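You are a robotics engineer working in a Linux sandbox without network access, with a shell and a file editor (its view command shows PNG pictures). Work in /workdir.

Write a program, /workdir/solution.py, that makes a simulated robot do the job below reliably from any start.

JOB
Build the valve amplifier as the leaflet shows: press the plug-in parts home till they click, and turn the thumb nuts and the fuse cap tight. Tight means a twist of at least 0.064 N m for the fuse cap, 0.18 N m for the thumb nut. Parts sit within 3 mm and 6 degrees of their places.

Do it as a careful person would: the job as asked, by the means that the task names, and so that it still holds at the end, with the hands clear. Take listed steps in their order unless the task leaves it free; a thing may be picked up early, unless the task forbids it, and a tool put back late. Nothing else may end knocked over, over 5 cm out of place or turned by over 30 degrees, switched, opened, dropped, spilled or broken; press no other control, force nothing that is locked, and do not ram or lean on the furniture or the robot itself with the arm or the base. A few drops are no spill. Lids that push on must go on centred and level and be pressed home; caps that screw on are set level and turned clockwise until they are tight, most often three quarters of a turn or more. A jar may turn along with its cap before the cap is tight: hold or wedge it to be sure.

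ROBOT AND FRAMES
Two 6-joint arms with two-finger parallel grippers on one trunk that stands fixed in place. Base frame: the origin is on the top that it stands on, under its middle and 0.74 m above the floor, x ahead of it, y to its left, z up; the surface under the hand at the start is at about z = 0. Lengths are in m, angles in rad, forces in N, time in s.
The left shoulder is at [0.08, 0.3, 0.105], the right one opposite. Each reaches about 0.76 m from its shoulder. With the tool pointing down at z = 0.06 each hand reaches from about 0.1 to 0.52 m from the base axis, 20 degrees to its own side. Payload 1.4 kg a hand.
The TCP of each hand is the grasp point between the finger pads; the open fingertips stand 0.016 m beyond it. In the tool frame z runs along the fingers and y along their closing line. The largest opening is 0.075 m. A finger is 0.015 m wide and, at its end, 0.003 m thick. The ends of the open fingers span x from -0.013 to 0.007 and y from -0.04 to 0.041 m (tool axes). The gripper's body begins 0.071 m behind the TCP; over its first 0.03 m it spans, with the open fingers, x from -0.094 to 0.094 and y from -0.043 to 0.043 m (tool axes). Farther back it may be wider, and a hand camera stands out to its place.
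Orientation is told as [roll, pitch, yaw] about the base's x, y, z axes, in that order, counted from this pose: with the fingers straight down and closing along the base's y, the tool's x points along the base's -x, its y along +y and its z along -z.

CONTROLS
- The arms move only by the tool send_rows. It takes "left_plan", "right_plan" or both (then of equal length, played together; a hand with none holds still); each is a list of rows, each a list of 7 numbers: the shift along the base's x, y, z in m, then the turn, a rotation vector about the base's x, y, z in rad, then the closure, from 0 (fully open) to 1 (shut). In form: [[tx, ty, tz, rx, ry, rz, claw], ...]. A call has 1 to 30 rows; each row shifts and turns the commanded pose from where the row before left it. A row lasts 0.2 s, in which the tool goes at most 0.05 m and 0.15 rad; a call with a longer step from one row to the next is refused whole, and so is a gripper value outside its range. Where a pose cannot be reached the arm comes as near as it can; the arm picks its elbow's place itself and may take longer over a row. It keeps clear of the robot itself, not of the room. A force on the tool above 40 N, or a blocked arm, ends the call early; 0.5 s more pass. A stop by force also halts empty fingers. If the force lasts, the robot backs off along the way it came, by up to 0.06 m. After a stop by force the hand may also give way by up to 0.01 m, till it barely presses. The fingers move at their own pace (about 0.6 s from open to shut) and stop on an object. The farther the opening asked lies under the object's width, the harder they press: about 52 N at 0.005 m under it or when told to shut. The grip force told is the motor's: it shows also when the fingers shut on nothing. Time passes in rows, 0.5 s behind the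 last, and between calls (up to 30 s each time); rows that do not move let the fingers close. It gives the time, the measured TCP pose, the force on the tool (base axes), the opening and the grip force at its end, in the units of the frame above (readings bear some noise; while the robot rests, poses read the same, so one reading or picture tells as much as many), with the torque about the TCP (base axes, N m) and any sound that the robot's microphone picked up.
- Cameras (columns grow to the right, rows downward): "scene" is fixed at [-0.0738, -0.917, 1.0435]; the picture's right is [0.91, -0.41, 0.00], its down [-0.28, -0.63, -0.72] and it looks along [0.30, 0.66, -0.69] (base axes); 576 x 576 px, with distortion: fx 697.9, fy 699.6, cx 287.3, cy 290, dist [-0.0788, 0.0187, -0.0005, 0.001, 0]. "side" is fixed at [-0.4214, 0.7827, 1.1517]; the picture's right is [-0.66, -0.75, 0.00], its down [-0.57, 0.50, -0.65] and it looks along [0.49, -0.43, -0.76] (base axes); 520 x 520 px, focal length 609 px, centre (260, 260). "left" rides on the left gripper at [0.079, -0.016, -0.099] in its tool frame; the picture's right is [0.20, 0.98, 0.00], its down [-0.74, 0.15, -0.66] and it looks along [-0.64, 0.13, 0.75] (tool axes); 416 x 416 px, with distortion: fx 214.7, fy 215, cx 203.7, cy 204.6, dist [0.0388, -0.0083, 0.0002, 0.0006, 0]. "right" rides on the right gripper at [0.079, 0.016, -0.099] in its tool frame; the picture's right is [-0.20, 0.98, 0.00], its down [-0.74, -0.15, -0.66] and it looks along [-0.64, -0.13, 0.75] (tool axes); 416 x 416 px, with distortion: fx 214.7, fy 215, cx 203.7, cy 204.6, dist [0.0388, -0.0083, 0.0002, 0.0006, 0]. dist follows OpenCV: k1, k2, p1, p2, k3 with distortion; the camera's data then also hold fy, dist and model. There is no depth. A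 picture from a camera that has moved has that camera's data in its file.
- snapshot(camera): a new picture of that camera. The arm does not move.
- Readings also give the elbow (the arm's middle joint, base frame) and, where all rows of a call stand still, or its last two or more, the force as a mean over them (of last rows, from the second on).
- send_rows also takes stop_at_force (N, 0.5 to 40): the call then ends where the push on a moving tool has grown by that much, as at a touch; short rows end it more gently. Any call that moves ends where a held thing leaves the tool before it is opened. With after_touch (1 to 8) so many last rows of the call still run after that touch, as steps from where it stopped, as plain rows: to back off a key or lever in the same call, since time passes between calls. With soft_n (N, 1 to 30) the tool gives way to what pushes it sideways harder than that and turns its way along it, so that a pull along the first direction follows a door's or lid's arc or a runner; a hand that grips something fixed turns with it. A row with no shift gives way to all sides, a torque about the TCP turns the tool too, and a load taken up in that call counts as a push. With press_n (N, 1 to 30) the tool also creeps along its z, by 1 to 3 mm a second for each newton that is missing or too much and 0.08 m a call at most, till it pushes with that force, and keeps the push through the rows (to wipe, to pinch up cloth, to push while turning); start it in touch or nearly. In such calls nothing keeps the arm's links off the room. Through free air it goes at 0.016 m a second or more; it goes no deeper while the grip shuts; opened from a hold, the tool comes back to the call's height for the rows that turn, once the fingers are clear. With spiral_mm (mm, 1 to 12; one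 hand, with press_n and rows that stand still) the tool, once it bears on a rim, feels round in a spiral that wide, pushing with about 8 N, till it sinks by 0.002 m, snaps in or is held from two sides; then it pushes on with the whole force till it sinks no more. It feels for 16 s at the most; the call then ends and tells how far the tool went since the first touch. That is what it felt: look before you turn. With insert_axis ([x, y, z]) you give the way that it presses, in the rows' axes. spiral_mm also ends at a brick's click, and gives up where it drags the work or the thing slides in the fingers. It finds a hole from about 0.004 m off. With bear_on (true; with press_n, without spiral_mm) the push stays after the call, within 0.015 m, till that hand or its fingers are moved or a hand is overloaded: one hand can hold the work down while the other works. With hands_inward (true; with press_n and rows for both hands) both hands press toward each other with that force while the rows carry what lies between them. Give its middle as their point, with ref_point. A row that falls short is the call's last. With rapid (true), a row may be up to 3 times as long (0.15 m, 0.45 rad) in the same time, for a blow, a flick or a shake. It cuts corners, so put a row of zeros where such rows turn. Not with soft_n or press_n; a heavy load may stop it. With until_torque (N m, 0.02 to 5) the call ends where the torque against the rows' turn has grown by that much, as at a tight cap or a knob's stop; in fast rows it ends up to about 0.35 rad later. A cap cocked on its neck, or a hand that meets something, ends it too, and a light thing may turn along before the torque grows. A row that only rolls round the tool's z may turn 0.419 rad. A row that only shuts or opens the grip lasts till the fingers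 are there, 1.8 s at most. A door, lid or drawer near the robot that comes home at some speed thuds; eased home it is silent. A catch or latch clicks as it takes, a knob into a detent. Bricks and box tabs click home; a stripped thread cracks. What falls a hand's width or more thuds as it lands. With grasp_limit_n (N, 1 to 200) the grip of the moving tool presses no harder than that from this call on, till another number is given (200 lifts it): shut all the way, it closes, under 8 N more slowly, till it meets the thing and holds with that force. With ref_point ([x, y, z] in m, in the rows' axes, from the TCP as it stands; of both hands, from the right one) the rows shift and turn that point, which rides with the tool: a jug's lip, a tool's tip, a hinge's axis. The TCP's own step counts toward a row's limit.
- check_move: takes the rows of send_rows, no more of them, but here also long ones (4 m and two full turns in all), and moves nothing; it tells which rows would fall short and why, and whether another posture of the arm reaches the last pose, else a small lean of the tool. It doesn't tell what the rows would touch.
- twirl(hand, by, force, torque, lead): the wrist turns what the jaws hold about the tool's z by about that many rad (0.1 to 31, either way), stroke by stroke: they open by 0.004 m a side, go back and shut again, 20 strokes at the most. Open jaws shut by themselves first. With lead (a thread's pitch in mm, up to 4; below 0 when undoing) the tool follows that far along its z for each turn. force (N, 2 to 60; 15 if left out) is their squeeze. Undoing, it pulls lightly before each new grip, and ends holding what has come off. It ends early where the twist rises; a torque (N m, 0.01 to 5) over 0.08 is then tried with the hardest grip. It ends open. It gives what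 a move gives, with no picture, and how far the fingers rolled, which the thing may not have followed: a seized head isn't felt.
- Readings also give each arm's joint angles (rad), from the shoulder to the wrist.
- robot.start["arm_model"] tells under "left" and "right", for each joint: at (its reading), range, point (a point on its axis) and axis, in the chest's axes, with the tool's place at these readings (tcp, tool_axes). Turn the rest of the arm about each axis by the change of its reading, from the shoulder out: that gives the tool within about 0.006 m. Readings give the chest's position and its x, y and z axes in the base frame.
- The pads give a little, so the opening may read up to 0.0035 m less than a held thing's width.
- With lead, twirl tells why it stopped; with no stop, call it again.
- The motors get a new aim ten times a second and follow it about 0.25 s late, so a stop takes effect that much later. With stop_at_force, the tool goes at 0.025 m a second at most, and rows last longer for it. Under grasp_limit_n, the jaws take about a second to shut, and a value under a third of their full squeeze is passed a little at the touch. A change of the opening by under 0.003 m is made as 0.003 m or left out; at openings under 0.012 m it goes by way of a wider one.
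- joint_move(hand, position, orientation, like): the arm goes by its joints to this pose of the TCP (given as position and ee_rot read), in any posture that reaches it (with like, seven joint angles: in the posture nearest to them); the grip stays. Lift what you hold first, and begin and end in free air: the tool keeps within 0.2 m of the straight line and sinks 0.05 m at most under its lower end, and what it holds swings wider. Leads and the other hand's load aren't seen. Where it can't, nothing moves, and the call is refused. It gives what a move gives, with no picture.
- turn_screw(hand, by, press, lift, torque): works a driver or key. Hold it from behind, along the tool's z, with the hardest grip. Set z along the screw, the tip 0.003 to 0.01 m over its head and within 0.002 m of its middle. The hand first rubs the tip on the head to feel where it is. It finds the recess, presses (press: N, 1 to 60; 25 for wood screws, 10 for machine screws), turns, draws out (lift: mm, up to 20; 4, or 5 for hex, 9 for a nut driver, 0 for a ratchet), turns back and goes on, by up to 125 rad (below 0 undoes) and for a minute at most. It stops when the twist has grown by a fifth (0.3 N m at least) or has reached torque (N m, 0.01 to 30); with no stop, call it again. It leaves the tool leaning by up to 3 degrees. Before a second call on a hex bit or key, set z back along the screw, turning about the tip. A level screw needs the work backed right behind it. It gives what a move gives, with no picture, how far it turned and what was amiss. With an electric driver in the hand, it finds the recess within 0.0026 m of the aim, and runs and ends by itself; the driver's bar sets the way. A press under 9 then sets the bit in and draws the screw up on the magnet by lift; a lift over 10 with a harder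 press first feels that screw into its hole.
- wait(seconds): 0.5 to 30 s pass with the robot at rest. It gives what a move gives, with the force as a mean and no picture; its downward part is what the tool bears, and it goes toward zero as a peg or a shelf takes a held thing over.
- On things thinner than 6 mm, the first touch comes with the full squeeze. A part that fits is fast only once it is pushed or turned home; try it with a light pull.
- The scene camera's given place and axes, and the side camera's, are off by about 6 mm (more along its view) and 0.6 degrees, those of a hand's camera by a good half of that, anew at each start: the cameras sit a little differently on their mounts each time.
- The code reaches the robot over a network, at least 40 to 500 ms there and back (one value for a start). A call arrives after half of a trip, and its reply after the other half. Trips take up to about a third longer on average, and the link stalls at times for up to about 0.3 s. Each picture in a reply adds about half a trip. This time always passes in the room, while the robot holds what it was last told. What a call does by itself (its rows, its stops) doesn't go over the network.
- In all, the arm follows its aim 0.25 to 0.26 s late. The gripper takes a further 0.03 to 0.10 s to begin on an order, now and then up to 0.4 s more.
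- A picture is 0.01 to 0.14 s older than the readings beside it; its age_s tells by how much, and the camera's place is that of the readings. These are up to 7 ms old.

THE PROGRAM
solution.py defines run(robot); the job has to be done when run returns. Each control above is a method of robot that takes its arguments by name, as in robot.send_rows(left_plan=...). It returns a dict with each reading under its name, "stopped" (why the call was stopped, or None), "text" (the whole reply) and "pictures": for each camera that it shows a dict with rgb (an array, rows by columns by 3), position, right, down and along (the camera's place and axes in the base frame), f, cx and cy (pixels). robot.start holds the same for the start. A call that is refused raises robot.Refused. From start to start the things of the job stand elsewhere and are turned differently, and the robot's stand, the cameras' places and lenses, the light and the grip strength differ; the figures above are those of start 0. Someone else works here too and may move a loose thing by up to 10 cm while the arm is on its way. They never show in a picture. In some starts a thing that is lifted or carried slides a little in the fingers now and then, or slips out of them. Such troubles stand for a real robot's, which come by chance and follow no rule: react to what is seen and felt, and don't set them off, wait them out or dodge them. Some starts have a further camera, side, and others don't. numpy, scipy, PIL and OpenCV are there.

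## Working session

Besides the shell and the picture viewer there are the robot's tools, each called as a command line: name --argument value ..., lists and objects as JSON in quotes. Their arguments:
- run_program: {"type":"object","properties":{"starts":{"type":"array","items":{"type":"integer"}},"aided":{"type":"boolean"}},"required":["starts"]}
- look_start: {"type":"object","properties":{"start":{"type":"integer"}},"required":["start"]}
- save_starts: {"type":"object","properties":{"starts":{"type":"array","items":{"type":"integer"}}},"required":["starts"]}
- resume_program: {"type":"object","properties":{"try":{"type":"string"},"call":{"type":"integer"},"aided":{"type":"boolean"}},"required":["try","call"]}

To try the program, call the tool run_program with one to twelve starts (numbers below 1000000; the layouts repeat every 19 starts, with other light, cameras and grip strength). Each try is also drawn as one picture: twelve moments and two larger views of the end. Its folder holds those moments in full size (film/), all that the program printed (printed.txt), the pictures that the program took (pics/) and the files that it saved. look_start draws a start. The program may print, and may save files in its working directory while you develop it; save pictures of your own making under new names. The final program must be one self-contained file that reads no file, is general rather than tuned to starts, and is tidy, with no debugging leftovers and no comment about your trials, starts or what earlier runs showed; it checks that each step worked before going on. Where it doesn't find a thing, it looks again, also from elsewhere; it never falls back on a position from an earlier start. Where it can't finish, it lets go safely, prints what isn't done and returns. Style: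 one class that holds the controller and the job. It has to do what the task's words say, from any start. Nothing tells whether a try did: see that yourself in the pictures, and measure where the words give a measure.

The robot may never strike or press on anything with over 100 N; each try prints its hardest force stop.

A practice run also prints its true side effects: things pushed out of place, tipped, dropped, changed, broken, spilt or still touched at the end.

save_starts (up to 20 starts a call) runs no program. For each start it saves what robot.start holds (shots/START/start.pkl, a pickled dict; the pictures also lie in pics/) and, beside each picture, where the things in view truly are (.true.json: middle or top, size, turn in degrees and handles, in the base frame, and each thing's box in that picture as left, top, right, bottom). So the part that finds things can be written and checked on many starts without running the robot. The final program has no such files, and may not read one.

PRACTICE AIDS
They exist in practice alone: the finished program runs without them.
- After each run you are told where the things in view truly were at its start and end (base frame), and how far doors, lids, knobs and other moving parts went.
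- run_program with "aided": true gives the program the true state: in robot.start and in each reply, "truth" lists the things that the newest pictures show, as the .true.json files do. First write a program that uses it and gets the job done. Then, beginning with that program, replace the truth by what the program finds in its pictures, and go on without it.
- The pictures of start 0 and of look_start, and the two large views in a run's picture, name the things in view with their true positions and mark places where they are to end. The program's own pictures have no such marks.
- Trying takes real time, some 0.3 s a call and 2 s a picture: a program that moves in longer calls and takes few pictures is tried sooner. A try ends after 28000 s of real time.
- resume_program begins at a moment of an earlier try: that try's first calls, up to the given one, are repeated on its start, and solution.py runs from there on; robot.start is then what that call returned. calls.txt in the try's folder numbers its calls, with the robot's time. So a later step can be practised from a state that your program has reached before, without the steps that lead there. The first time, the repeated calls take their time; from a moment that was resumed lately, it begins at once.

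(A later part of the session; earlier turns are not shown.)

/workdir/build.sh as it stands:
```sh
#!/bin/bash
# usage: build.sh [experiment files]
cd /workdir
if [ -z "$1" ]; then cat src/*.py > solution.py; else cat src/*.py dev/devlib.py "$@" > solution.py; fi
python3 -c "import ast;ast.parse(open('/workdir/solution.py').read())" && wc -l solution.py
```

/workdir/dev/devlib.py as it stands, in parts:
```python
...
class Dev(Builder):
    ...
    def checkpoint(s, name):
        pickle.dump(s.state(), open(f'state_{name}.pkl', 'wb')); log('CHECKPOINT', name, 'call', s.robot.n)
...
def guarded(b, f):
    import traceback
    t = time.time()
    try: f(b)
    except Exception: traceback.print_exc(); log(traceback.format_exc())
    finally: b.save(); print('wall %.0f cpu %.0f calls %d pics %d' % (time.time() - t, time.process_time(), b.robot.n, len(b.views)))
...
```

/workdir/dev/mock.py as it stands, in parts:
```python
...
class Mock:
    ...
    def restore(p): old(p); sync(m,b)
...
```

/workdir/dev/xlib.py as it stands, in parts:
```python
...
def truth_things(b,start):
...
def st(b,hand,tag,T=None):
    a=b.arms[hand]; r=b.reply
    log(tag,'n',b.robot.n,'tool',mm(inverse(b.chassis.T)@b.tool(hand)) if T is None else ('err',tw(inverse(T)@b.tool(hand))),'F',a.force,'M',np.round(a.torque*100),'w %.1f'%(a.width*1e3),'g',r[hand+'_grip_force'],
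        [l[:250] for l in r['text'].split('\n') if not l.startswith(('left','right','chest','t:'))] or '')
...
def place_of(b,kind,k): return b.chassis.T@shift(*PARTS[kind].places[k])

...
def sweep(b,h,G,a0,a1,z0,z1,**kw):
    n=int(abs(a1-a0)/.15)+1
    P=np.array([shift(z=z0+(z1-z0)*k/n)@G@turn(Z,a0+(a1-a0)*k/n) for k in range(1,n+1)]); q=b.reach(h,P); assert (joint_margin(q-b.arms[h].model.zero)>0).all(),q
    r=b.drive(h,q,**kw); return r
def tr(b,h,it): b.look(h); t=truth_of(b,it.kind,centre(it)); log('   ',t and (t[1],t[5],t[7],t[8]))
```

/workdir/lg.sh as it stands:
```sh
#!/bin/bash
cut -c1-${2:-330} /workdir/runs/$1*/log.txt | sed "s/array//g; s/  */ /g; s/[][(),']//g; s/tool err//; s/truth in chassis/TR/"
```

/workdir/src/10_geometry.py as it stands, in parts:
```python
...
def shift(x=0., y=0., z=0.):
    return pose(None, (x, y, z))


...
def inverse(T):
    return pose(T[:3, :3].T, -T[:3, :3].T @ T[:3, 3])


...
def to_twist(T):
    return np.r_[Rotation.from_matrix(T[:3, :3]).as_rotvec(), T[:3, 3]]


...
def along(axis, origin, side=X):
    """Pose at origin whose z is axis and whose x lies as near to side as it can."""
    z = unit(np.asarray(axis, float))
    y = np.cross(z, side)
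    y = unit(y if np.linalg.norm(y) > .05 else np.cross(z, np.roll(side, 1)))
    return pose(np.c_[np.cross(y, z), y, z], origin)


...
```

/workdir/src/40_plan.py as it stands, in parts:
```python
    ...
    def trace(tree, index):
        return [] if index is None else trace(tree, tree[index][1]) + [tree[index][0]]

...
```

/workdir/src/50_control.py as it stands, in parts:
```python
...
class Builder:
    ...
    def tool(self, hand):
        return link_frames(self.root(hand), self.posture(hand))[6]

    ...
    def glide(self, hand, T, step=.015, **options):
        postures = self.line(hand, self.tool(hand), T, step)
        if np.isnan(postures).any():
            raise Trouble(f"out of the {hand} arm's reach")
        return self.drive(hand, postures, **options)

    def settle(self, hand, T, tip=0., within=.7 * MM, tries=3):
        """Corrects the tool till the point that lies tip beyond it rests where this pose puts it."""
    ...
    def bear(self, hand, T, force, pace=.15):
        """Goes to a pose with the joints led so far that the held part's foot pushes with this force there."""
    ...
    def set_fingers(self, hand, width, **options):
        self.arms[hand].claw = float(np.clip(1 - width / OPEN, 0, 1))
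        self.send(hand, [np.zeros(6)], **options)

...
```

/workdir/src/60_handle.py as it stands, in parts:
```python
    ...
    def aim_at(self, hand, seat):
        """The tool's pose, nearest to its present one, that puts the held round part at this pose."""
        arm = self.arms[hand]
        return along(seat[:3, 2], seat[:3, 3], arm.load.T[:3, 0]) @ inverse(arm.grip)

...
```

```bash
cd /workdir; cut -c1-420 runs/019*/log.txt | grep -v sight
```

```text
   in hand nut [ 0.  -0.3 -0.   0.8 -0.2 -0.6] 0.70 43
[2.0N -0.2 -1.1 -2.1]
True n 9 mid [ -0.1  -1.  107.5] TR (array([  0.6,  -0.6, 109. ]), 1, 15.0) F [-3.6  0.4  0.3] M [ 2. -4. -8.] w 24.5 
   in hand nut [ 0.  -0.4 -0.   0.8 -0.3 -0.7] 0.68 44
[2.0N 0.6 -1.2 -0.3][2.0N -5.3 0.7 -2.5]
True n 19 mid [ -5.2   1.2 107.8] TR (array([ -0.4,  -0.6, 111. ]), 1, 14.0) F [-8.1 -7.2 -2.7] M [ 5. -1.  4.] w 24.5 
   in hand nut [ 0.  -0.3 -0.   0.7 -0.3 -0.6] 0.58 43
[2.0N -0.4 -0.2 -1.9]
True n 28 mid [ -0.5  -0.5 108.5] TR (array([  0.6,  -0.6, 111. ]), 1, 14.0) F [-1.   2.5  2.1] M [-3. -1. -4.] w 24.5 
   in hand nut [ 0.  -0.3 -0.   0.7 -0.3 -0.6] 0.58 43
[2.0N -0.1 -1.2 -0.9][2.0N -5.0 0.6 -3.9]
True n 38 mid [ -5.4   1.4 106.6] TR (array([ -0.4,  -0.6, 109. ]), 1, 15.0) F [-9.1 -9.4 -2.4] M [2. 4. 5.] w 24.5 
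   in hand nut [ 0.  -0.2 -0.   0.6 -0.2 -0.6] 0.63 43
[2.0N -0.6 0.2 -2.6]
True n 47 mid [  0.3  -0.3 106.9] TR (array([  0.6,  -0.6, 109. ]), 2, 15.0) F [0.4 2.4 3.3] M [ 3.  2. -4.] w 24.5 
   in hand nut [ 0.  -0.3 -0.   0.7 -0.2 -0.7] 0.70 43
[2.0N -3.7 -0.1 0.5][2.0N -4.0 1.5 0.4][3.9N 1.7 -0.9 -0.8][2.2N -4.4 0.6 -4.6]
True n 59 mid [ -4.4   0.3 105.3] TR (array([ -0.4,  -0.6, 107. ]), 0, 14.0) F [ 2.3 -5.9  0.9] M [ 3. -5.  4.] w 24.5 
   in hand nut [ 0.  -0.2 -0.   0.7 -0.2 -0.7] 0.60 43
[2.0N -3.5 0.1 0.6][2.0N -3.5 1.4 0.7][3.8N 0.9 0.1 -0.1][2.1N -5.0 1.7 -1.9]
True n 71 mid [ -4.7   0.4 107.9] TR (array([ -1.4,  -0.6, 110. ]), 0, 14.0) F [ 4.2 -5.4  2. ] M [2. 5. 7.] w 24.5 
   in hand nut [ 0.  -0.3 -0.   0.6 -0.1 -0.6] 0.63 43
[2.0N -0.4 -0.2 -0.2][2.0N -6.1 1.5 -3.4]
True n 81 mid [ -5.5   0.9 105.9] TR (array([ -0.4,  -0.6, 109. ]), 0, 14.0) F [ -7.1 -10.3  -4.2] M [ 8. -7.  7.] w 24.5 
CHECKPOINT in call 81
```

```bash
cd /workdir; cat > dev/x6.py <<'EOF'
def job(b):
    b.restore('/workdir/runs/019_start16/state_in.pkl'); truth_things(b,16); h='right'; a=b.arms[h]; it=a.load; b.tag='nut'
    P=place_of(b,'nut',0); b.bear(h,b.aim_at(h,shift(z=.099)@P),-6*Z); b.trace(h,'down',P)
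    G=along(-Z,P[:3,3]+[0,0,.095+.019],b.tool(h)[:3,0]); z=b.tool(h)[2,3]-G[2,3]
    b.set_fingers(h,.034); b.glide(h,shift(z=z+.002)@G,rest=1); b.glide(h,shift(z=z)@G,rest=1); b.settle(h,shift(z=z)@G); st(b,h,'regrip',G); tr(b,h,it)
    b.checkpoint('on')
    for k in range(22):
        b.set_fingers(h,0,grasp_limit_n=16)
        ok=sweep(b,h,G,0,2.4,z,z-.001,touch=True,rest=2); st(b,h,'turn',G); tr(b,h,it)
        if not ok or abs(a.width-.025)>.003 or a.torque[2]>.22: break
        b.set_fingers(h,.034); z=max(b.tool(h)[2,3]-G[2,3]-.0003,-.001); sweep(b,h,G,2.4,0,z,z,pace=2,rapid=True,rest=1); b.settle(h,shift(z=z)@G)
    b.checkpoint('tight')
    b.set_fingers(h,.034); ang=to_twist(inverse(G)@b.tool(h))[2]; sweep(b,h,G,ang,0,z,z,rest=1); ang=0; b.settle(h,shift(z=z)@G)
    for f in (6,10,16,25,35,200):
        b.set_fingers(h,0,grasp_limit_n=f)
        sweep(b,h,G,ang,ang+.3,z,z,touch=True,rest=3); ang+=.3; st(b,h,f'more {f}',G); tr(b,h,it)
def run(robot): guarded(Dev(robot), job)
EOF
./build.sh dev/xlib.py dev/x6.py; python3 dev/mock.py
```

```text
1389 solution.py
wall 0 cpu 1 calls 135 pics 29
sim time 247
```

resume_program --try "019_start16" --call 165 --aided true

```text
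start 16: the program ran to its end; ended at 538 s after 187 calls; force stops 0; side effects: kit nut0 is still touched; picture: runs/020_start16/film.png
truly, at the start (base frame, m): amplifier chassis middle [0.32, -0.07, 0.055], turned -90.0 degrees; output transformer middle [0.49, -0.052, 0.021], turned 141.0 degrees; output transformer middle [0.357, -0.348, 0.021], turned -149.0 degrees; valve guard middle [0.299, -0.487, 0.017], turned -2.0 degrees; rectifier valve middle [0.563, 0.187, 0.015], turned 36.0 degrees; fuse cap middle [0.473, -0.336, 0.012], turned -5.0 degrees; input valve middle [0.286, 0.122, 0.011], turned -26.0 degrees; output valve middle [0.506, 0.06, 0.011], turned -174.0 degrees; screening can middle [0.085, 0.066, 0.013], turned 81.0 degrees; capacitor middle [0.547, 0.323, 0.018], turned 151.0 degrees; fluted knob middle [0.46, -0.554, 0.01], turned 18.0 degrees; thumb nut middle [0.436, -0.41, 0.007], turned -96.0 degrees; thumb nut middle [0.529, -0.34, 0.007], turned 152.0 degrees; input valve middle [0.443, 0.329, 0.011], turned 43.0 degrees; output valve middle [0.163, 0.283, 0.011], turned 133.0 degrees; screening can middle [0.255, 0.249, 0.013], turned -44.0 degrees
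truly, at the end (base frame, m): amplifier chassis middle [0.32, -0.07, 0.055], turned -90.0 degrees; output transformer middle [0.49, -0.052, 0.021], turned 141.0 degrees; output transformer middle [0.396, -0.188, 0.073], turned -120.0 degrees; valve guard middle [0.299, -0.487, 0.017], turned -2.0 degrees; rectifier valve middle [0.563, 0.187, 0.015], turned 36.0 degrees; fuse cap middle [0.473, -0.336, 0.012], turned -5.0 degrees; input valve middle [0.286, 0.122, 0.011], turned -26.0 degrees; output valve middle [0.506, 0.06, 0.011], turned -174.0 degrees; screening can middle [0.085, 0.066, 0.013], turned 81.0 degrees; capacitor middle [0.547, 0.323, 0.018], turned 151.0 degrees; fluted knob middle [0.46, -0.554, 0.01], turned 18.0 degrees; thumb nut middle [0.395, -0.188, 0.101], turned -8.0 degrees; thumb nut middle [0.529, -0.34, 0.007], turned 152.0 degrees; input valve middle [0.443, 0.329, 0.011], turned 43.0 degrees; output valve middle [0.163, 0.283, 0.011], turned 133.0 degrees; screening can middle [0.255, 0.249, 0.013], turned -44.0 degrees
wall 338 cpu 1 calls 187 pics 30
```

```bash
cd /workdir; tail -2 runs/019*/calls.txt | cut -c1-200; ./lg.sh 020 200
```

```text
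164 228.5 s send_rows
165 228.6 s snapshot
down n 2 mid  -3. 0.7 104.3 TR  -0.4 -0.6 107.  0 14.0 F 7.5 3. 6.8 M -6. 36. -1. w 24.5 
regrip n 8   0.4 -0.5 -0.6 -0.1 0.1 -2.8 F -5.6 -3.3 -2.1 M -4. 2. -2. w 34.3 g 0.0 
 118. 75. 107. 0 14.0 0.1 0.114
CHECKPOINT on call 9
turn n 11   -0.8 -0.2 137.6 -0.5 -0.5 -2.  F 5.8 1.9 3.9 M  10. -13. 7. w 25.0 g 12.6 
 118. 75. 107. 0 -124.0 0.1 0.114
turn n 16   -0.4 -0.6 137.3 -0.9 0.1 -0.9 F 5.8 1.4 2.8 M 4. 0. 6. w 25.0 g 14.8 
 118. 75. 106. 0 100.0 0.099 0.113
turn n 23   -1.1 -0.4 137.2 -0.4 -0.2 -0.4 F 5.4 2.1 2.6 M  14. -11. 11. w 25.0 g 14.8 
 118. 75. 106. 0 -34.0 0.099 0.113
turn n 31   -0.9 -0.9 137.3 -0.2 -0.6 0.1 F 4.4 1.7 4.1 M  7. -16. 8. w 25.0 g 14.9 
 118. 75. 106. 0 -169.0 0.098 0.113
turn n 39   -0.4 -0.3 137.5 -0.3 -0.7 0.8 F 6.2 1.8 3.  M  6. -4. 2. w 25.0 g 15.3 
 118. 75. 105. 0 60.0 0.098 0.112
turn n 46   -1.2 -0.6 137.3 -0.8 -0.2 1.5 F 5.5 0.1 4.5 M  3. -14. 5. w 25.0 g 13.6 
 118. 75. 105. 0 -76.0 0.098 0.112
turn n 53   -1.  -0.5 137.2 -0.7 0.1 1.4 F 3.5 0.7 0.6 M  16. -11. 10. w 25.0 g 13.1 
 118. 75. 104. 0 151.0 0.097 0.111
turn n 61   -1.  -0.2 137.5 -0.9 -0.1 1.3 F 7.5 1.5 2.2 M  1. 13. 6. w 25.0 g 13.7 
 118. 75. 104. 0 17.0 0.097 0.111
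turn n 68   -1.1 -1.1 137.6 -0.8 0.2 1.8 F  2.9 1.9 -0.7 M -8. -1. 6. w 25.0 g 13.8 
 118. 75. 104. 0 -118.0 0.097 0.111
turn n 76   -1.2 -0.4 137.6 -0.5 -0.  0.9 F 5.9 2.4 2.7 M  3. -7. 7. w 25.0 g 13.4 
 118. 75. 103. 0 108.0 0.096 0.11
turn n 84   -0.4 -0.9 137.5 -0.5 -0.1 1.5 F 6.2 2.4 3.6 M  4. -4. 2. w 25.0 g 15.4 
 118. 75. 103. 0 -21.0 0.096 0.11
turn n 92   -0.8 -1.7 138.2 0.5 -0.6 0.4 F 6.6 2.6 4.7 M -14. 14. 6. w 25.2 g 13.9 
 118. 75. 103. 0 -145.0 0.096 0.11
turn n 100   -1.2 -2.2 137.8 -1.  0.8 0.7 F 6.5 1.2 8.2 M  3. -2. 8. w 25.2 g 14.2 
 118. 75. 102. 0 87.0 0.095 0.109
turn n 108   -0.4 0.  137.3 -0.6 -0.2 1.5 F -4. -0.6 -0.3 M  13. -13. 10. w 25.0 g 12.6 
 118. 75. 102. 0 -33.0 0.095 0.109
turn n 114   -0.7 0.2 137.8 -0.8 -0.1 1.3 F 8.5 3.2 1.  M  1. 16. 7. w 25.0 g 14.6 
 118. 75. 102. 0 -171.0 0.094 0.109
turn n 122   -1.3 -0.3 137.5 -1.3 -0.  0.5 F 6.8 1.2 3.4 M  9. -8. 10. w 25.0 g 12.5 
 118. 75. 101. 0 60.0 0.094 0.108
turn n 129   -1.2 -0.4 136.4 -0.5 -0.4 1.7 F 5.9 0.8 3.8 M  4. 0. 16. w 25.0 g 12.5 
 118. 75. 101. 0 9.0 0.094 0.108
turn n 134   -0.4 -0.5 136.3 -0.3 -0.3 1.  F  2.1 0.6 -0.3 M  7. -4. 20. w 25.0 g 14.3 
 118. 75. 101. 0 8.0 0.094 0.108
turn n 139   -0.2 -0.1 136.5 -0.2 -0.8 1.2 F 6.3 2.3 2.5 M  4. -3. 18. w 25.0 g 15.2 
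 118. 75. 101. 0 7.0 0.094 0.108
turn n 146   -0.9 -0.7 137.1 -0.6 0.  1.5 F 5.6 2.5 3.2 M -11. 8. 20. w 25.2 g 13.6 
 118. 75. 101. 0 7.0 0.094 0.108
turn n 154   -1.3 -1.3 136.8 -0.7 0.1 0.9 F 4. 0.5 1.  M  2. 0. 18. w 25.2 g 14.0 
 118. 75. 101. 0 7.0 0.094 0.108
turn n 161   -0.5 -0.3 136.9 -0.8 0.  1.5 F 7. 2.5 3.1 M -4. -4. 16. w 25.2 g 13.5 
 118. 75. 101. 0 6.0 0.094 0.108
CHECKPOINT tight call 164
more 6 n 171  -0.2 -0.1 16.6 -0.6 -0.4 0.  F -7.2 -2.6 0.7 M  2. 5. 12. w 25.2 g 6.5 
 118. 75. 101. 0 6.0 0.094 0.108
more 10 n 174  -0.3 0.3 33.9 0.4 0.7 -0.4 F -8.4 -3.2 -4.1 M  9. 1. 15. w 25.4 g 7.1 
 118. 75. 101. 0 6.0 0.094 0.108
more 16 n 177  -0.1 0.4 50.7 -0.3 -0.  -1.  F -7.3 -2.5 -5.2 M 12. 0. 22. w 25.0 g 12.9 
 118. 75. 101. 0 6.0 0.094 0.108
more 25 n 180  -0.  -0.  67.7 -0.8 -1.1 -0.5 F -1.7 -0.1 0.2 M  3. 2. 21. w 24.7 g 25.5 
 118. 75. 101. 0 4.0 0.094 0.108
more 35 n 183  -0.3 -0.  84.  -0.3 -0.9 -0.4 F 6.7 2.9 3.9 M  6. 6. 40. w 24.7 g 34.0 
 118. 75. 101. 0 0.0 0.094 0.108
more 200 n 186   -0.2 -0.3 101.1 0.  -0.5 -0.4 F 6.5 3.3 4.1 M  7. -5. 41. w 24.7 g 53.7 
 118. 75. 101. 0 -8.0 0.094 0.108
```

```bash
cd /workdir; ls; wc -l src/* dev/*.py; cat build.sh lg.sh
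```

```text
build.sh
dev
lg.sh
pics
runs
shots
solution.py
src
start0
v
    13 src/00_head.py
   169 src/10_geometry.py
   150 src/20_things.py
   238 src/30_vision.py
   197 src/40_plan.py
   274 src/50_control.py
   174 src/60_handle.py
    32 dev/ba0.py
    27 dev/ba1.py
    21 dev/ba2.py
    64 dev/devlib.py
    22 dev/e1.py
    31 dev/e2.py
    60 dev/e3.py
    19 dev/geo.py
    46 dev/hull.py
    44 dev/kin1.py
    58 dev/kin2.py
    33 dev/kin3.py
    41 dev/kin4.py
    70 dev/lib0.py
    42 dev/mock.py
     9 dev/mosaic.py
    11 dev/sheet.py
    11 dev/t1.py
    15 dev/t2.py
    17 dev/t3.py
    12 dev/t4.py
    24 dev/use.py
   108 dev/vis0.py
     9 dev/x1.py
    22 dev/x2.py
    17 dev/x3.py
    24 dev/x4.py
    14 dev/x5.py
    17 dev/x6.py
    32 dev/x7.py
    11 dev/x8.py
    12 dev/x9.py
    93 dev/xlib.py
    15 dev/zoom.py
  2298 total
#!/bin/bash
# usage: build.sh [experiment files]
cd /workdir
if [ -z "$1" ]; then cat src/*.py > solution.py; else cat src/*.py dev/devlib.py "$@" > solution.py; fi
python3 -c "import ast;ast.parse(open('/workdir/solution.py').read())" && wc -l solution.py
#!/bin/bash
cut -c1-${2:-330} /workdir/runs/$1*/log.txt | sed "s/array//g; s/  */ /g; s/[][(),']//g; s/tool err//; s/truth in chassis/TR/"
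```

```bash
cd /workdir; cat src/00_head.py src/10_geometry.py src/20_things.py
```

```text
"""Builds the valve amplifier of the leaflet with two arms."""
import itertools
import math
from types import SimpleNamespace as Record

import cv2
import numpy as np
from scipy.spatial.distance import cdist
from scipy.spatial.transform import Rotation

MM = .001
DEG = math.pi / 180

# ---------------------------------------------------------------- rigid motions

X, Y, Z = np.eye(3)


def pose(R=None, p=(0, 0, 0)):
    T = np.eye(4)
    if R is not None:
        T[:3, :3] = R
    T[:3, 3] = p
    return T


def shift(x=0., y=0., z=0.):
    return pose(None, (x, y, z))


def turn(axis, angle):
    return pose(cv2.Rodrigues(np.asarray(axis, float) * angle)[0])


def inverse(T):
    return pose(T[:3, :3].T, -T[:3, :3].T @ T[:3, 3])


def from_twist(d):
    """Pose from a rotation vector and a shift."""
    return pose(cv2.Rodrigues(np.array(d[:3], float))[0], d[3:])


def to_twist(T):
    return np.r_[Rotation.from_matrix(T[:3, :3]).as_rotvec(), T[:3, 3]]


def apply(T, points):
    return np.asarray(points) @ T[:3, :3].T + T[:3, 3]


def unit(v):
    return v / (np.linalg.norm(v, axis=-1, keepdims=True) + 1e-12)


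def along(axis, origin, side=X):
    """Pose at origin whose z is axis and whose x lies as near to side as it can."""
    z = unit(np.asarray(axis, float))
    y = np.cross(z, side)
    y = unit(y if np.linalg.norm(y) > .05 else np.cross(z, np.roll(side, 1)))
    return pose(np.c_[np.cross(y, z), y, z], origin)


def planar(x, y, yaw):
    return shift(x, y) @ turn(Z, yaw)


def angle_between(a, b):
    return math.acos(np.clip(unit(a) @ unit(b), -1, 1))


# ---------------------------------------------------------------- the arms

HANDS = ("left", "right")
OTHER = {"left": "right", "right": "left"}
SIDE = {"left": 1, "right": -1}
ROOT = {hand: np.array([.06, .3 * SIDE[hand], .105]) for hand in HANDS}
DOWN = pose(np.diag([-1., 1, -1]))      # the tool, fingers down, at no roll, pitch or yaw
UPPER_ARM, FOREARM, WRIST, CRANK = .264, .2522, .0737, .2402
TCP = shift(.044, 0, .1666)             # seen from the last joint
OPEN = .075
# Joints: base turn, shoulder, elbow, wrist pitch, wrist swing, roll.
JOINT_AXES = np.array([Z, Y, Y, Y, -X, Z])
JOINT_STEPS = np.array([[0, 0, 0], [.02, 0, 0], [0, 0, UPPER_ARM], [0, 0, FOREARM],
                        [0, 0, WRIST], [0, 0, 0]])
JOINT_ZERO = np.array([0, 0, -CRANK, CRANK, 0, 0])
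LOWER = np.array([-2.3, -1.2, .55, -1.5, -1.3, -2.02])
UPPER = np.array([2.3, 1.9, 2.95, 1.52, 1.3, 2.02])
BACKLASH = np.array([1.7, .6, 0, 0, 1.2, .6]) * 1e-3
CROSS = np.array([np.cross(np.eye(3), axis) for axis in JOINT_AXES])


def link_frames(root, q):
    """Frames of the six links and of the tool for joint angles q (..., 6)."""
    angle = (np.asarray(q) + JOINT_ZERO)[..., None, None]
    steps = np.zeros(angle.shape[:-2] + (4, 4))
    steps[..., :3, :3] = np.eye(3) + np.sin(angle) * CROSS + (1 - np.cos(angle)) * (CROSS @ CROSS)
    steps[..., :3, 3] = JOINT_STEPS
    steps[..., 3, 3] = 1
    frames = [root @ steps[..., 0, :, :]]
    for j in range(1, 6):
        frames.append(frames[-1] @ steps[..., j, :, :])
    return np.stack(frames + [frames[-1] @ TCP], -3)


def joint_angles(root, T):
    """Elbow-up joint angles for tool poses T (..., 4, 4); NaN where out of reach."""
    T = inverse(root) @ T @ inverse(TCP)
    w, tool_x, tool_z = T[..., :3, 3], T[..., :3, 0], T[..., :3, 2]
    base = np.arctan2(w[..., 1], w[..., 0])
    out = np.stack([np.cos(base), np.sin(base), 0 * base], -1)
    left = np.cross(Z, out)
    swing = np.arcsin(np.clip((tool_z * left).sum(-1), -1, 1))
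    pitch = np.arctan2((tool_z * out).sum(-1), tool_z[..., 2]) % (2 * np.pi)
    a = np.hypot(w[..., 0], w[..., 1]) - .02 - WRIST * np.sin(pitch)
    b = w[..., 2] - WRIST * np.cos(pitch)
    c = (a * a + b * b - UPPER_ARM ** 2 - FOREARM ** 2) / (2 * UPPER_ARM * FOREARM)
    bend = np.arccos(np.where(abs(c) <= 1, c, np.nan))
    shoulder = np.arctan2(a, b) - np.arctan2(FOREARM * np.sin(bend), UPPER_ARM + FOREARM * c)
    zero_x = out * np.cos(pitch)[..., None] - Z * np.sin(pitch)[..., None]
    roll = np.arctan2((tool_x * np.cross(tool_z, zero_x)).sum(-1), (tool_x * zero_x).sum(-1))
    return np.stack([base, shoulder, bend + CRANK, pitch - shoulder - bend - CRANK, swing, roll], -1)


def joint_lines(frames):
    """Direction of, and a point on, each joint's axis."""
    return np.einsum("...jab,jb->...ja", frames[..., :6, :3, :3], JOINT_AXES), frames[..., :6, :3, 3]


def gravity_load(root, q):
    """Moment of the hand's weight about each joint, per newton."""
    frames = link_frames(root, q)
    axes, points = joint_lines(frames)
    middle = frames[..., 5, :3, 3] + .04 * frames[..., 5, :3, 2]
    return (axes * np.cross(middle[..., None, :] - points, -Z)).sum(-1)


def joint_margin(q):
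    """How far the nearest joint is from its limit; negative beyond it or out of reach."""
    return np.nan_to_num(np.minimum(q - LOWER, UPPER - q).min(-1), nan=-1)


# The robot as balls: rows of x, y, z, radius in mm.
FINGER_SECTIONS = [(13, -5, 5, 3.4), (7, -11, 6, 4.5), (0, -17, 6, 6), (-8, -25, 7, 8),  # z, x from,
                   (-17, -34, 7, 10.5), (-28, -45, 8, 14), (-41, -60, 9, 20), (-57, -94, 10, 26)]  # to, thickness


def finger_balls():
    balls = []
    for z, x0, x1, thick in FINGER_SECTIONS:
        count = int(np.clip((x1 - x0) / thick + 1, 3, 6))
        balls += [(x, thick / 2, z, thick / 2 + .5) for x in np.linspace(x0 + thick / 2, x1 - thick / 2, count)]
    return np.array(balls) * MM


def hand_balls(hand):
    y = -16 * SIDE[hand]
    palm = [(x, side, -80, 17) for x in (-80, -55, -30, -5) for side in (-29, 0, 29)]
    motor = [(-44, 0, z, 33) for z in (-105, -135, -165)] + [(-78, side, -102, 18) for side in (-15, 15)]
    camera = [(88, y, -106, 25)] + [(x, y * (x + 44) / 127, -134 + (x + 44) * .22, 12) for x in (0, 20, 40, 60)]
    return np.array(palm + motor + camera) * MM


FINGER_BALLS = finger_balls()
HAND_BALLS = {hand: hand_balls(hand) for hand in HANDS}
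LINK_BALLS = np.array([  # link, then a ball in its frame
    (0, 0, 0, -70, 48), (0, 10, 0, -35, 48), (1, 0, 0, 0, 52), (1, 0, 0, 50, 44), (1, 0, 0, 95, 40),
    (1, 0, 0, 135, 40), (1, 0, 0, 175, 40), (1, 0, 0, 215, 46), (2, 0, 0, 0, 56), (2, -50, 0, 10, 46),
    (2, -50, 0, 55, 46), (2, -40, 0, 95, 42), (2, -30, 0, 135, 40), (2, -18, 0, 175, 40), (2, -5, 0, 215, 40),
    (3, 0, 0, 0, 46), (3, -25, 0, 35, 38), (3, -62, 0, 74, 42)])


def robot_balls(hand, frames, width, load=None):
    """Centres (..., n, 3) and radii of the balls of an arm: links, hand, fingers, then the load."""
    finger = FINGER_BALLS + [0, width / 2, 0, 0]
    tool = np.vstack([HAND_BALLS[hand], finger, finger * [1, -1, 1, 1]] + ([] if load is None else [load]))
    links = frames[..., LINK_BALLS[:, 0], :3, :]
    on_links = np.einsum("...nab,nb->...na", links[..., :3], LINK_BALLS[:, 1:4] * MM) + links[..., 3]
    on_tool = tool[:, :3] @ np.swapaxes(frames[..., 6, :3, :3], -1, -2) + frames[..., 6, None, :3, 3]
    return np.concatenate([on_links, on_tool], -2), np.r_[LINK_BALLS[:, 4] * MM, tool[:, 3]]



# ---------------------------------------------------------------- the things

COLOURS = dict(  # of the ends or the top, and of the sides
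    plate=[(160, 150, 130)] * 2, red=[(95, 30, 25), (60, 22, 26)], white=[(215, 205, 175), (135, 125, 100)],
    brass=[(140, 120, 55), (105, 88, 38)], brown=[(75, 48, 33), (48, 32, 22)], black=[(45, 42, 37), (26, 24, 19)],
    steel=[(150, 140, 120), (115, 107, 90)], gold=[(170, 125, 50), (130, 92, 35)], mat=[(65, 90, 105)] * 2,
    cream=[(190, 170, 120), (140, 120, 85)], scarlet=[(140, 30, 25), (95, 22, 20)], blue=[(25, 45, 105)] * 2,
    core=[(65, 58, 45)] * 2, tin=[(115, 112, 100)] * 2,
    orange=[(190, 100, 55), (125, 60, 35)], wood=[(175, 120, 60), (120, 80, 40)], paper=[(185, 175, 150)] * 2)


def shape(tubes=(), boxes=(), spacing=2):
    """A thing as tubes (x, y, inner and outer radius, foot, top, colour) and boxes (corner, corner, colour) in mm.

    Tubes of glass are solid but do not show.
    """
    shows = np.array([item[-1] != "glass" for item in tubes], bool)
    colours = [COLOURS[item[-1]] for item in list(tubes) + list(boxes) if item[-1] != "glass"]
    tubes = np.array([item[:6] for item in tubes], float).reshape(-1, 6) * MM
    boxes = np.array([item[:2] for item in boxes], float).reshape(-1, 2, 3) * MM
    corners = [(x + s * r, y + s * r, z) for x, y, _, r, z0, z1 in tubes for s, z in ((-1, z0), (1, z1))]
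    corners = np.vstack([np.reshape(corners, (-1, 3)), boxes.reshape(-1, 3)])
    low, high = corners.min(0), corners.max(0)
    return Record(solid=tubes, tubes=tubes[shows], boxes=boxes, colours=np.array(colours, float), spacing=spacing * MM,
                  middle=(low + high) / 2, half=(high - low) / 2)


def turned(*rings):
    """A round part from rings (inner and outer radius, foot, top, colour); its z points up once it is fitted."""
    return shape([(0, 0) + ring for ring in rings])


def valve(length):
    return turned((0, 6.5, 0, 7, "glass"), (0, 10.7, 7, length - 7, "glass"), (0, 7, length - 7, length, "glass"),
                  (0, 8.2, 13.5, length - 10, "core"), (0, 5.5, length - 10, length - 7, "core"))


PLATE = 52
BOTH = (-1, 1)
CHASSIS = shape(
    [tube for s in BOTH for tube in (
        (s * 88, -45, 0, 13.3, PLATE, 59, "white"), (s * 29.3, -45, 0, 13.3, PLATE, 59, "white"),
        (s * 62.2, 11.4, 18, 20, PLATE, 60.5, "brass"), (s * 118.4, 75.6, 0, 2.9, PLATE, 103.4, "steel"),
        (s * 145.4, -45, 0, 5, PLATE, 89, "gold"), (s * 145.4, -45, 0, 3, 89, 103, "steel"),
        (s * 58.1, -91.9, 0, 3, PLATE, 65.2, "steel"))]
    + [(0, 11.4, 9.4, 16.9, PLATE, 62.9, "brown"), (-135.2, 11.4, 0, 6.7, PLATE, 71.8, "black")],
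    [((-157.4, -107.2, PLATE - .1), (157.4, 107.2, PLATE), "plate"), ((-165, -115, 12), (165, 115, 48.5), "red"),
     ((-43.8, 49.4, PLATE), (43.8, 105.4, 108.5), "black")], spacing=4.5)

SHAPES = {
    "chassis": CHASSIS,
    "transformer": turned((3.4, 28, 0, 13, "black"), (3.4, 28, 13, 28.5, "gold"), (3.4, 28, 28.5, 42, "black")),
    "nut": turned((3.3, 7, 0, 3.5, "gold"), (3.3, 12.7, 3.5, 14, "gold")),
    "fuse": turned((0, 3, 0, 32, "cream")),
    "fuse cap": turned((0, 11.2, 0, 23.5, "scarlet")),
    "rectifier": turned((0, 9, 0, 11, "glass"), (0, 16, 11, 27, "brown"), (0, 14.8, 27, 80, "glass"), (0, 9, 80, 88, "glass"),
                        (0, 10.5, 27, 79, "core"), (0, 7, 79, 82, "core")),
    "capacitor": turned((0, 17, 0, 11, "blue"), (0, 17.6, 11, 52, "blue")),
    "input valve": valve(54),
    "output valve": valve(77),
    "can": turned((12, 13.5, 0, 49, "tin"), (6, 13.5, 49, 50, "tin")),
    "guard": shape([], [((-158, -23, 0), (158, 23, 5), "orange")], spacing=4),
    "knob": turned((0, 13.7, 0, 17.5, "cream"), (0, 12.5, 17.5, 19, "cream"), (0, 8.8, 19, 19.2, "gold")),
    "room": shape([(-20, 0, 0, 50, 0, 900, "black")], [((790, -900, 0), (900, 900, 900), "paper")]),
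    "leaflet": shape([], [((0, -240, 0), (3, 240, 330), "paper")], spacing=8),
    "rack": shape([], [((-95, -60, 0), (95, 60, 18), "wood")], spacing=5),
}


def part(width, hold, squeeze, entry, seat, places, fix, inset=13, glass=False):
    """How a part is fitted, in mm: its width, the height of the TCP over its foot, the grip's force, the height
    at which its foot meets its place and at which it ends, those places on the chassis, and what makes it fast."""
    return Record(width=width * MM, hold=hold * MM, squeeze=squeeze, entry=entry * MM, seat=seat * MM,
                  places=np.array(places) * MM, fix=fix, inset=inset * MM, glass=glass)


def pair(x, y):
    return [(x, y), (-x, y)]


PARTS = {
    "transformer": part(56, 23, 200, 106, 52, pair(118.4, 75.6), None),
    "nut": part(25, 19, 200, 106, 94, pair(118.4, 75.6), "screw"),
    "fuse": part(6, 38, 10, 71.8, 52, [(-135.2, 11.4)], None),
    "fuse cap": part(22, 23, 200, 75, 60, [(-135.2, 11.4)], "screw"),
    "rectifier": part(29.5, 48, 200, 62.9, 52, [(0, 11.4)], "press", 19, True),
    "capacitor": part(35, 42, 200, 60.5, 52, pair(62.2, 11.4), "press", 15),
    "input valve": part(21.5, 41, 200, 59, 52, pair(29.3, -45), "press", 14, True),
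    "output valve": part(21.5, 44, 200, 59, 52, pair(88, -45), "press", 14, True),
    "can": part(27, 41, 200, 107, 59, pair(29.3, -45), "press"),
    "guard": part(46, -5, 200, 106, 89, [(0, -45)], None),
    "knob": part(27.5, 20, 200, 65.2, 53, pair(58.1, -91.9), "press"),
}


def thing(kind, T):
    return Record(kind=kind, shape=SHAPES[kind], T=T)


def centre(item):
    return apply(item.T, item.shape.middle)


def lies(item):
    return abs(item.T[2, 2]) < .7


def solids_of(things):
    """Things as rounded boxes: the motion into each one's frame, its half sizes and its corner radius."""
    frames, sizes = [], []
    for item in things:
        into = inverse(item.T)
        for x, y, _, r, z0, z1 in item.shape.solid:
            frames.append(shift(-x, -y, -(z0 + z1) / 2) @ into)
            sizes.append((r, r, (z1 - z0) / 2, r))
        for low, high in item.shape.boxes:
            frames.append(shift(*-(low + high) / 2) @ into)
            sizes.append((*(high - low) / 2, 0))
    return Record(frames=np.reshape(frames, (-1, 4, 4)), sizes=np.reshape(sizes, (-1, 4)))


def gap_to_solids(centres, radii, solids, far=.05):
    """Distance of each ball from the nearest solid, up to far."""
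    flat, radii = centres.reshape(-1, 3), np.broadcast_to(radii, centres.shape[:-1]).ravel()
    gap = np.full(len(flat), far)
    if len(solids.sizes):
        middles = -np.einsum("nba,nb->na", solids.frames[:, :3, :3], solids.frames[:, :3, 3])
        ball, solid = np.nonzero(cdist(flat, middles) - np.linalg.norm(solids.sizes[:, :3], axis=1) < (far + radii)[:, None])
        frames, sizes = solids.frames[solid], solids.sizes[solid]
        out = abs(np.einsum("nab,nb->na", frames[:, :3, :3], flat[ball]) + frames[:, :3, 3]) - sizes[:, :3]
        side = np.hypot(*np.maximum(out[:, :2] + sizes[:, 3:], 0).T) - sizes[:, 3]
        np.minimum.at(gap, ball, np.hypot(np.maximum(side, 0), np.maximum(out[:, 2], 0)) - radii[ball])
    return gap.reshape(centres.shape[:-1])


def balls_of(item):
    """Balls (x, y, z, radius) that fill a part, in its own frame."""
    balls = []
    for _, _, _, r, z0, z1 in item.shape.solid:
        small = min(r, max((z1 - z0) / 2, 3 * MM))
        ring = [(0, 0)] if small > .7 * r else [((r - small) * math.cos(a), (r - small) * math.sin(a))
                                                for a in np.arange(8) * np.pi / 4]
        count = int(max(z1 - z0 - 2 * small, 0) / small + 1.9)
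        balls += [(x, y, z, small) for x, y in ring for z in np.linspace(z0 + small, z1 - small, count)]
    for low, high in item.shape.boxes:
        balls += [(x, y, (low[2] + high[2]) / 2, 5 * MM) for x in np.linspace(low[0] + 4 * MM, high[0] - 4 * MM, 22)
                  for y in (low[1] + 4 * MM, high[1] - 4 * MM)]
    return np.array(balls)
```

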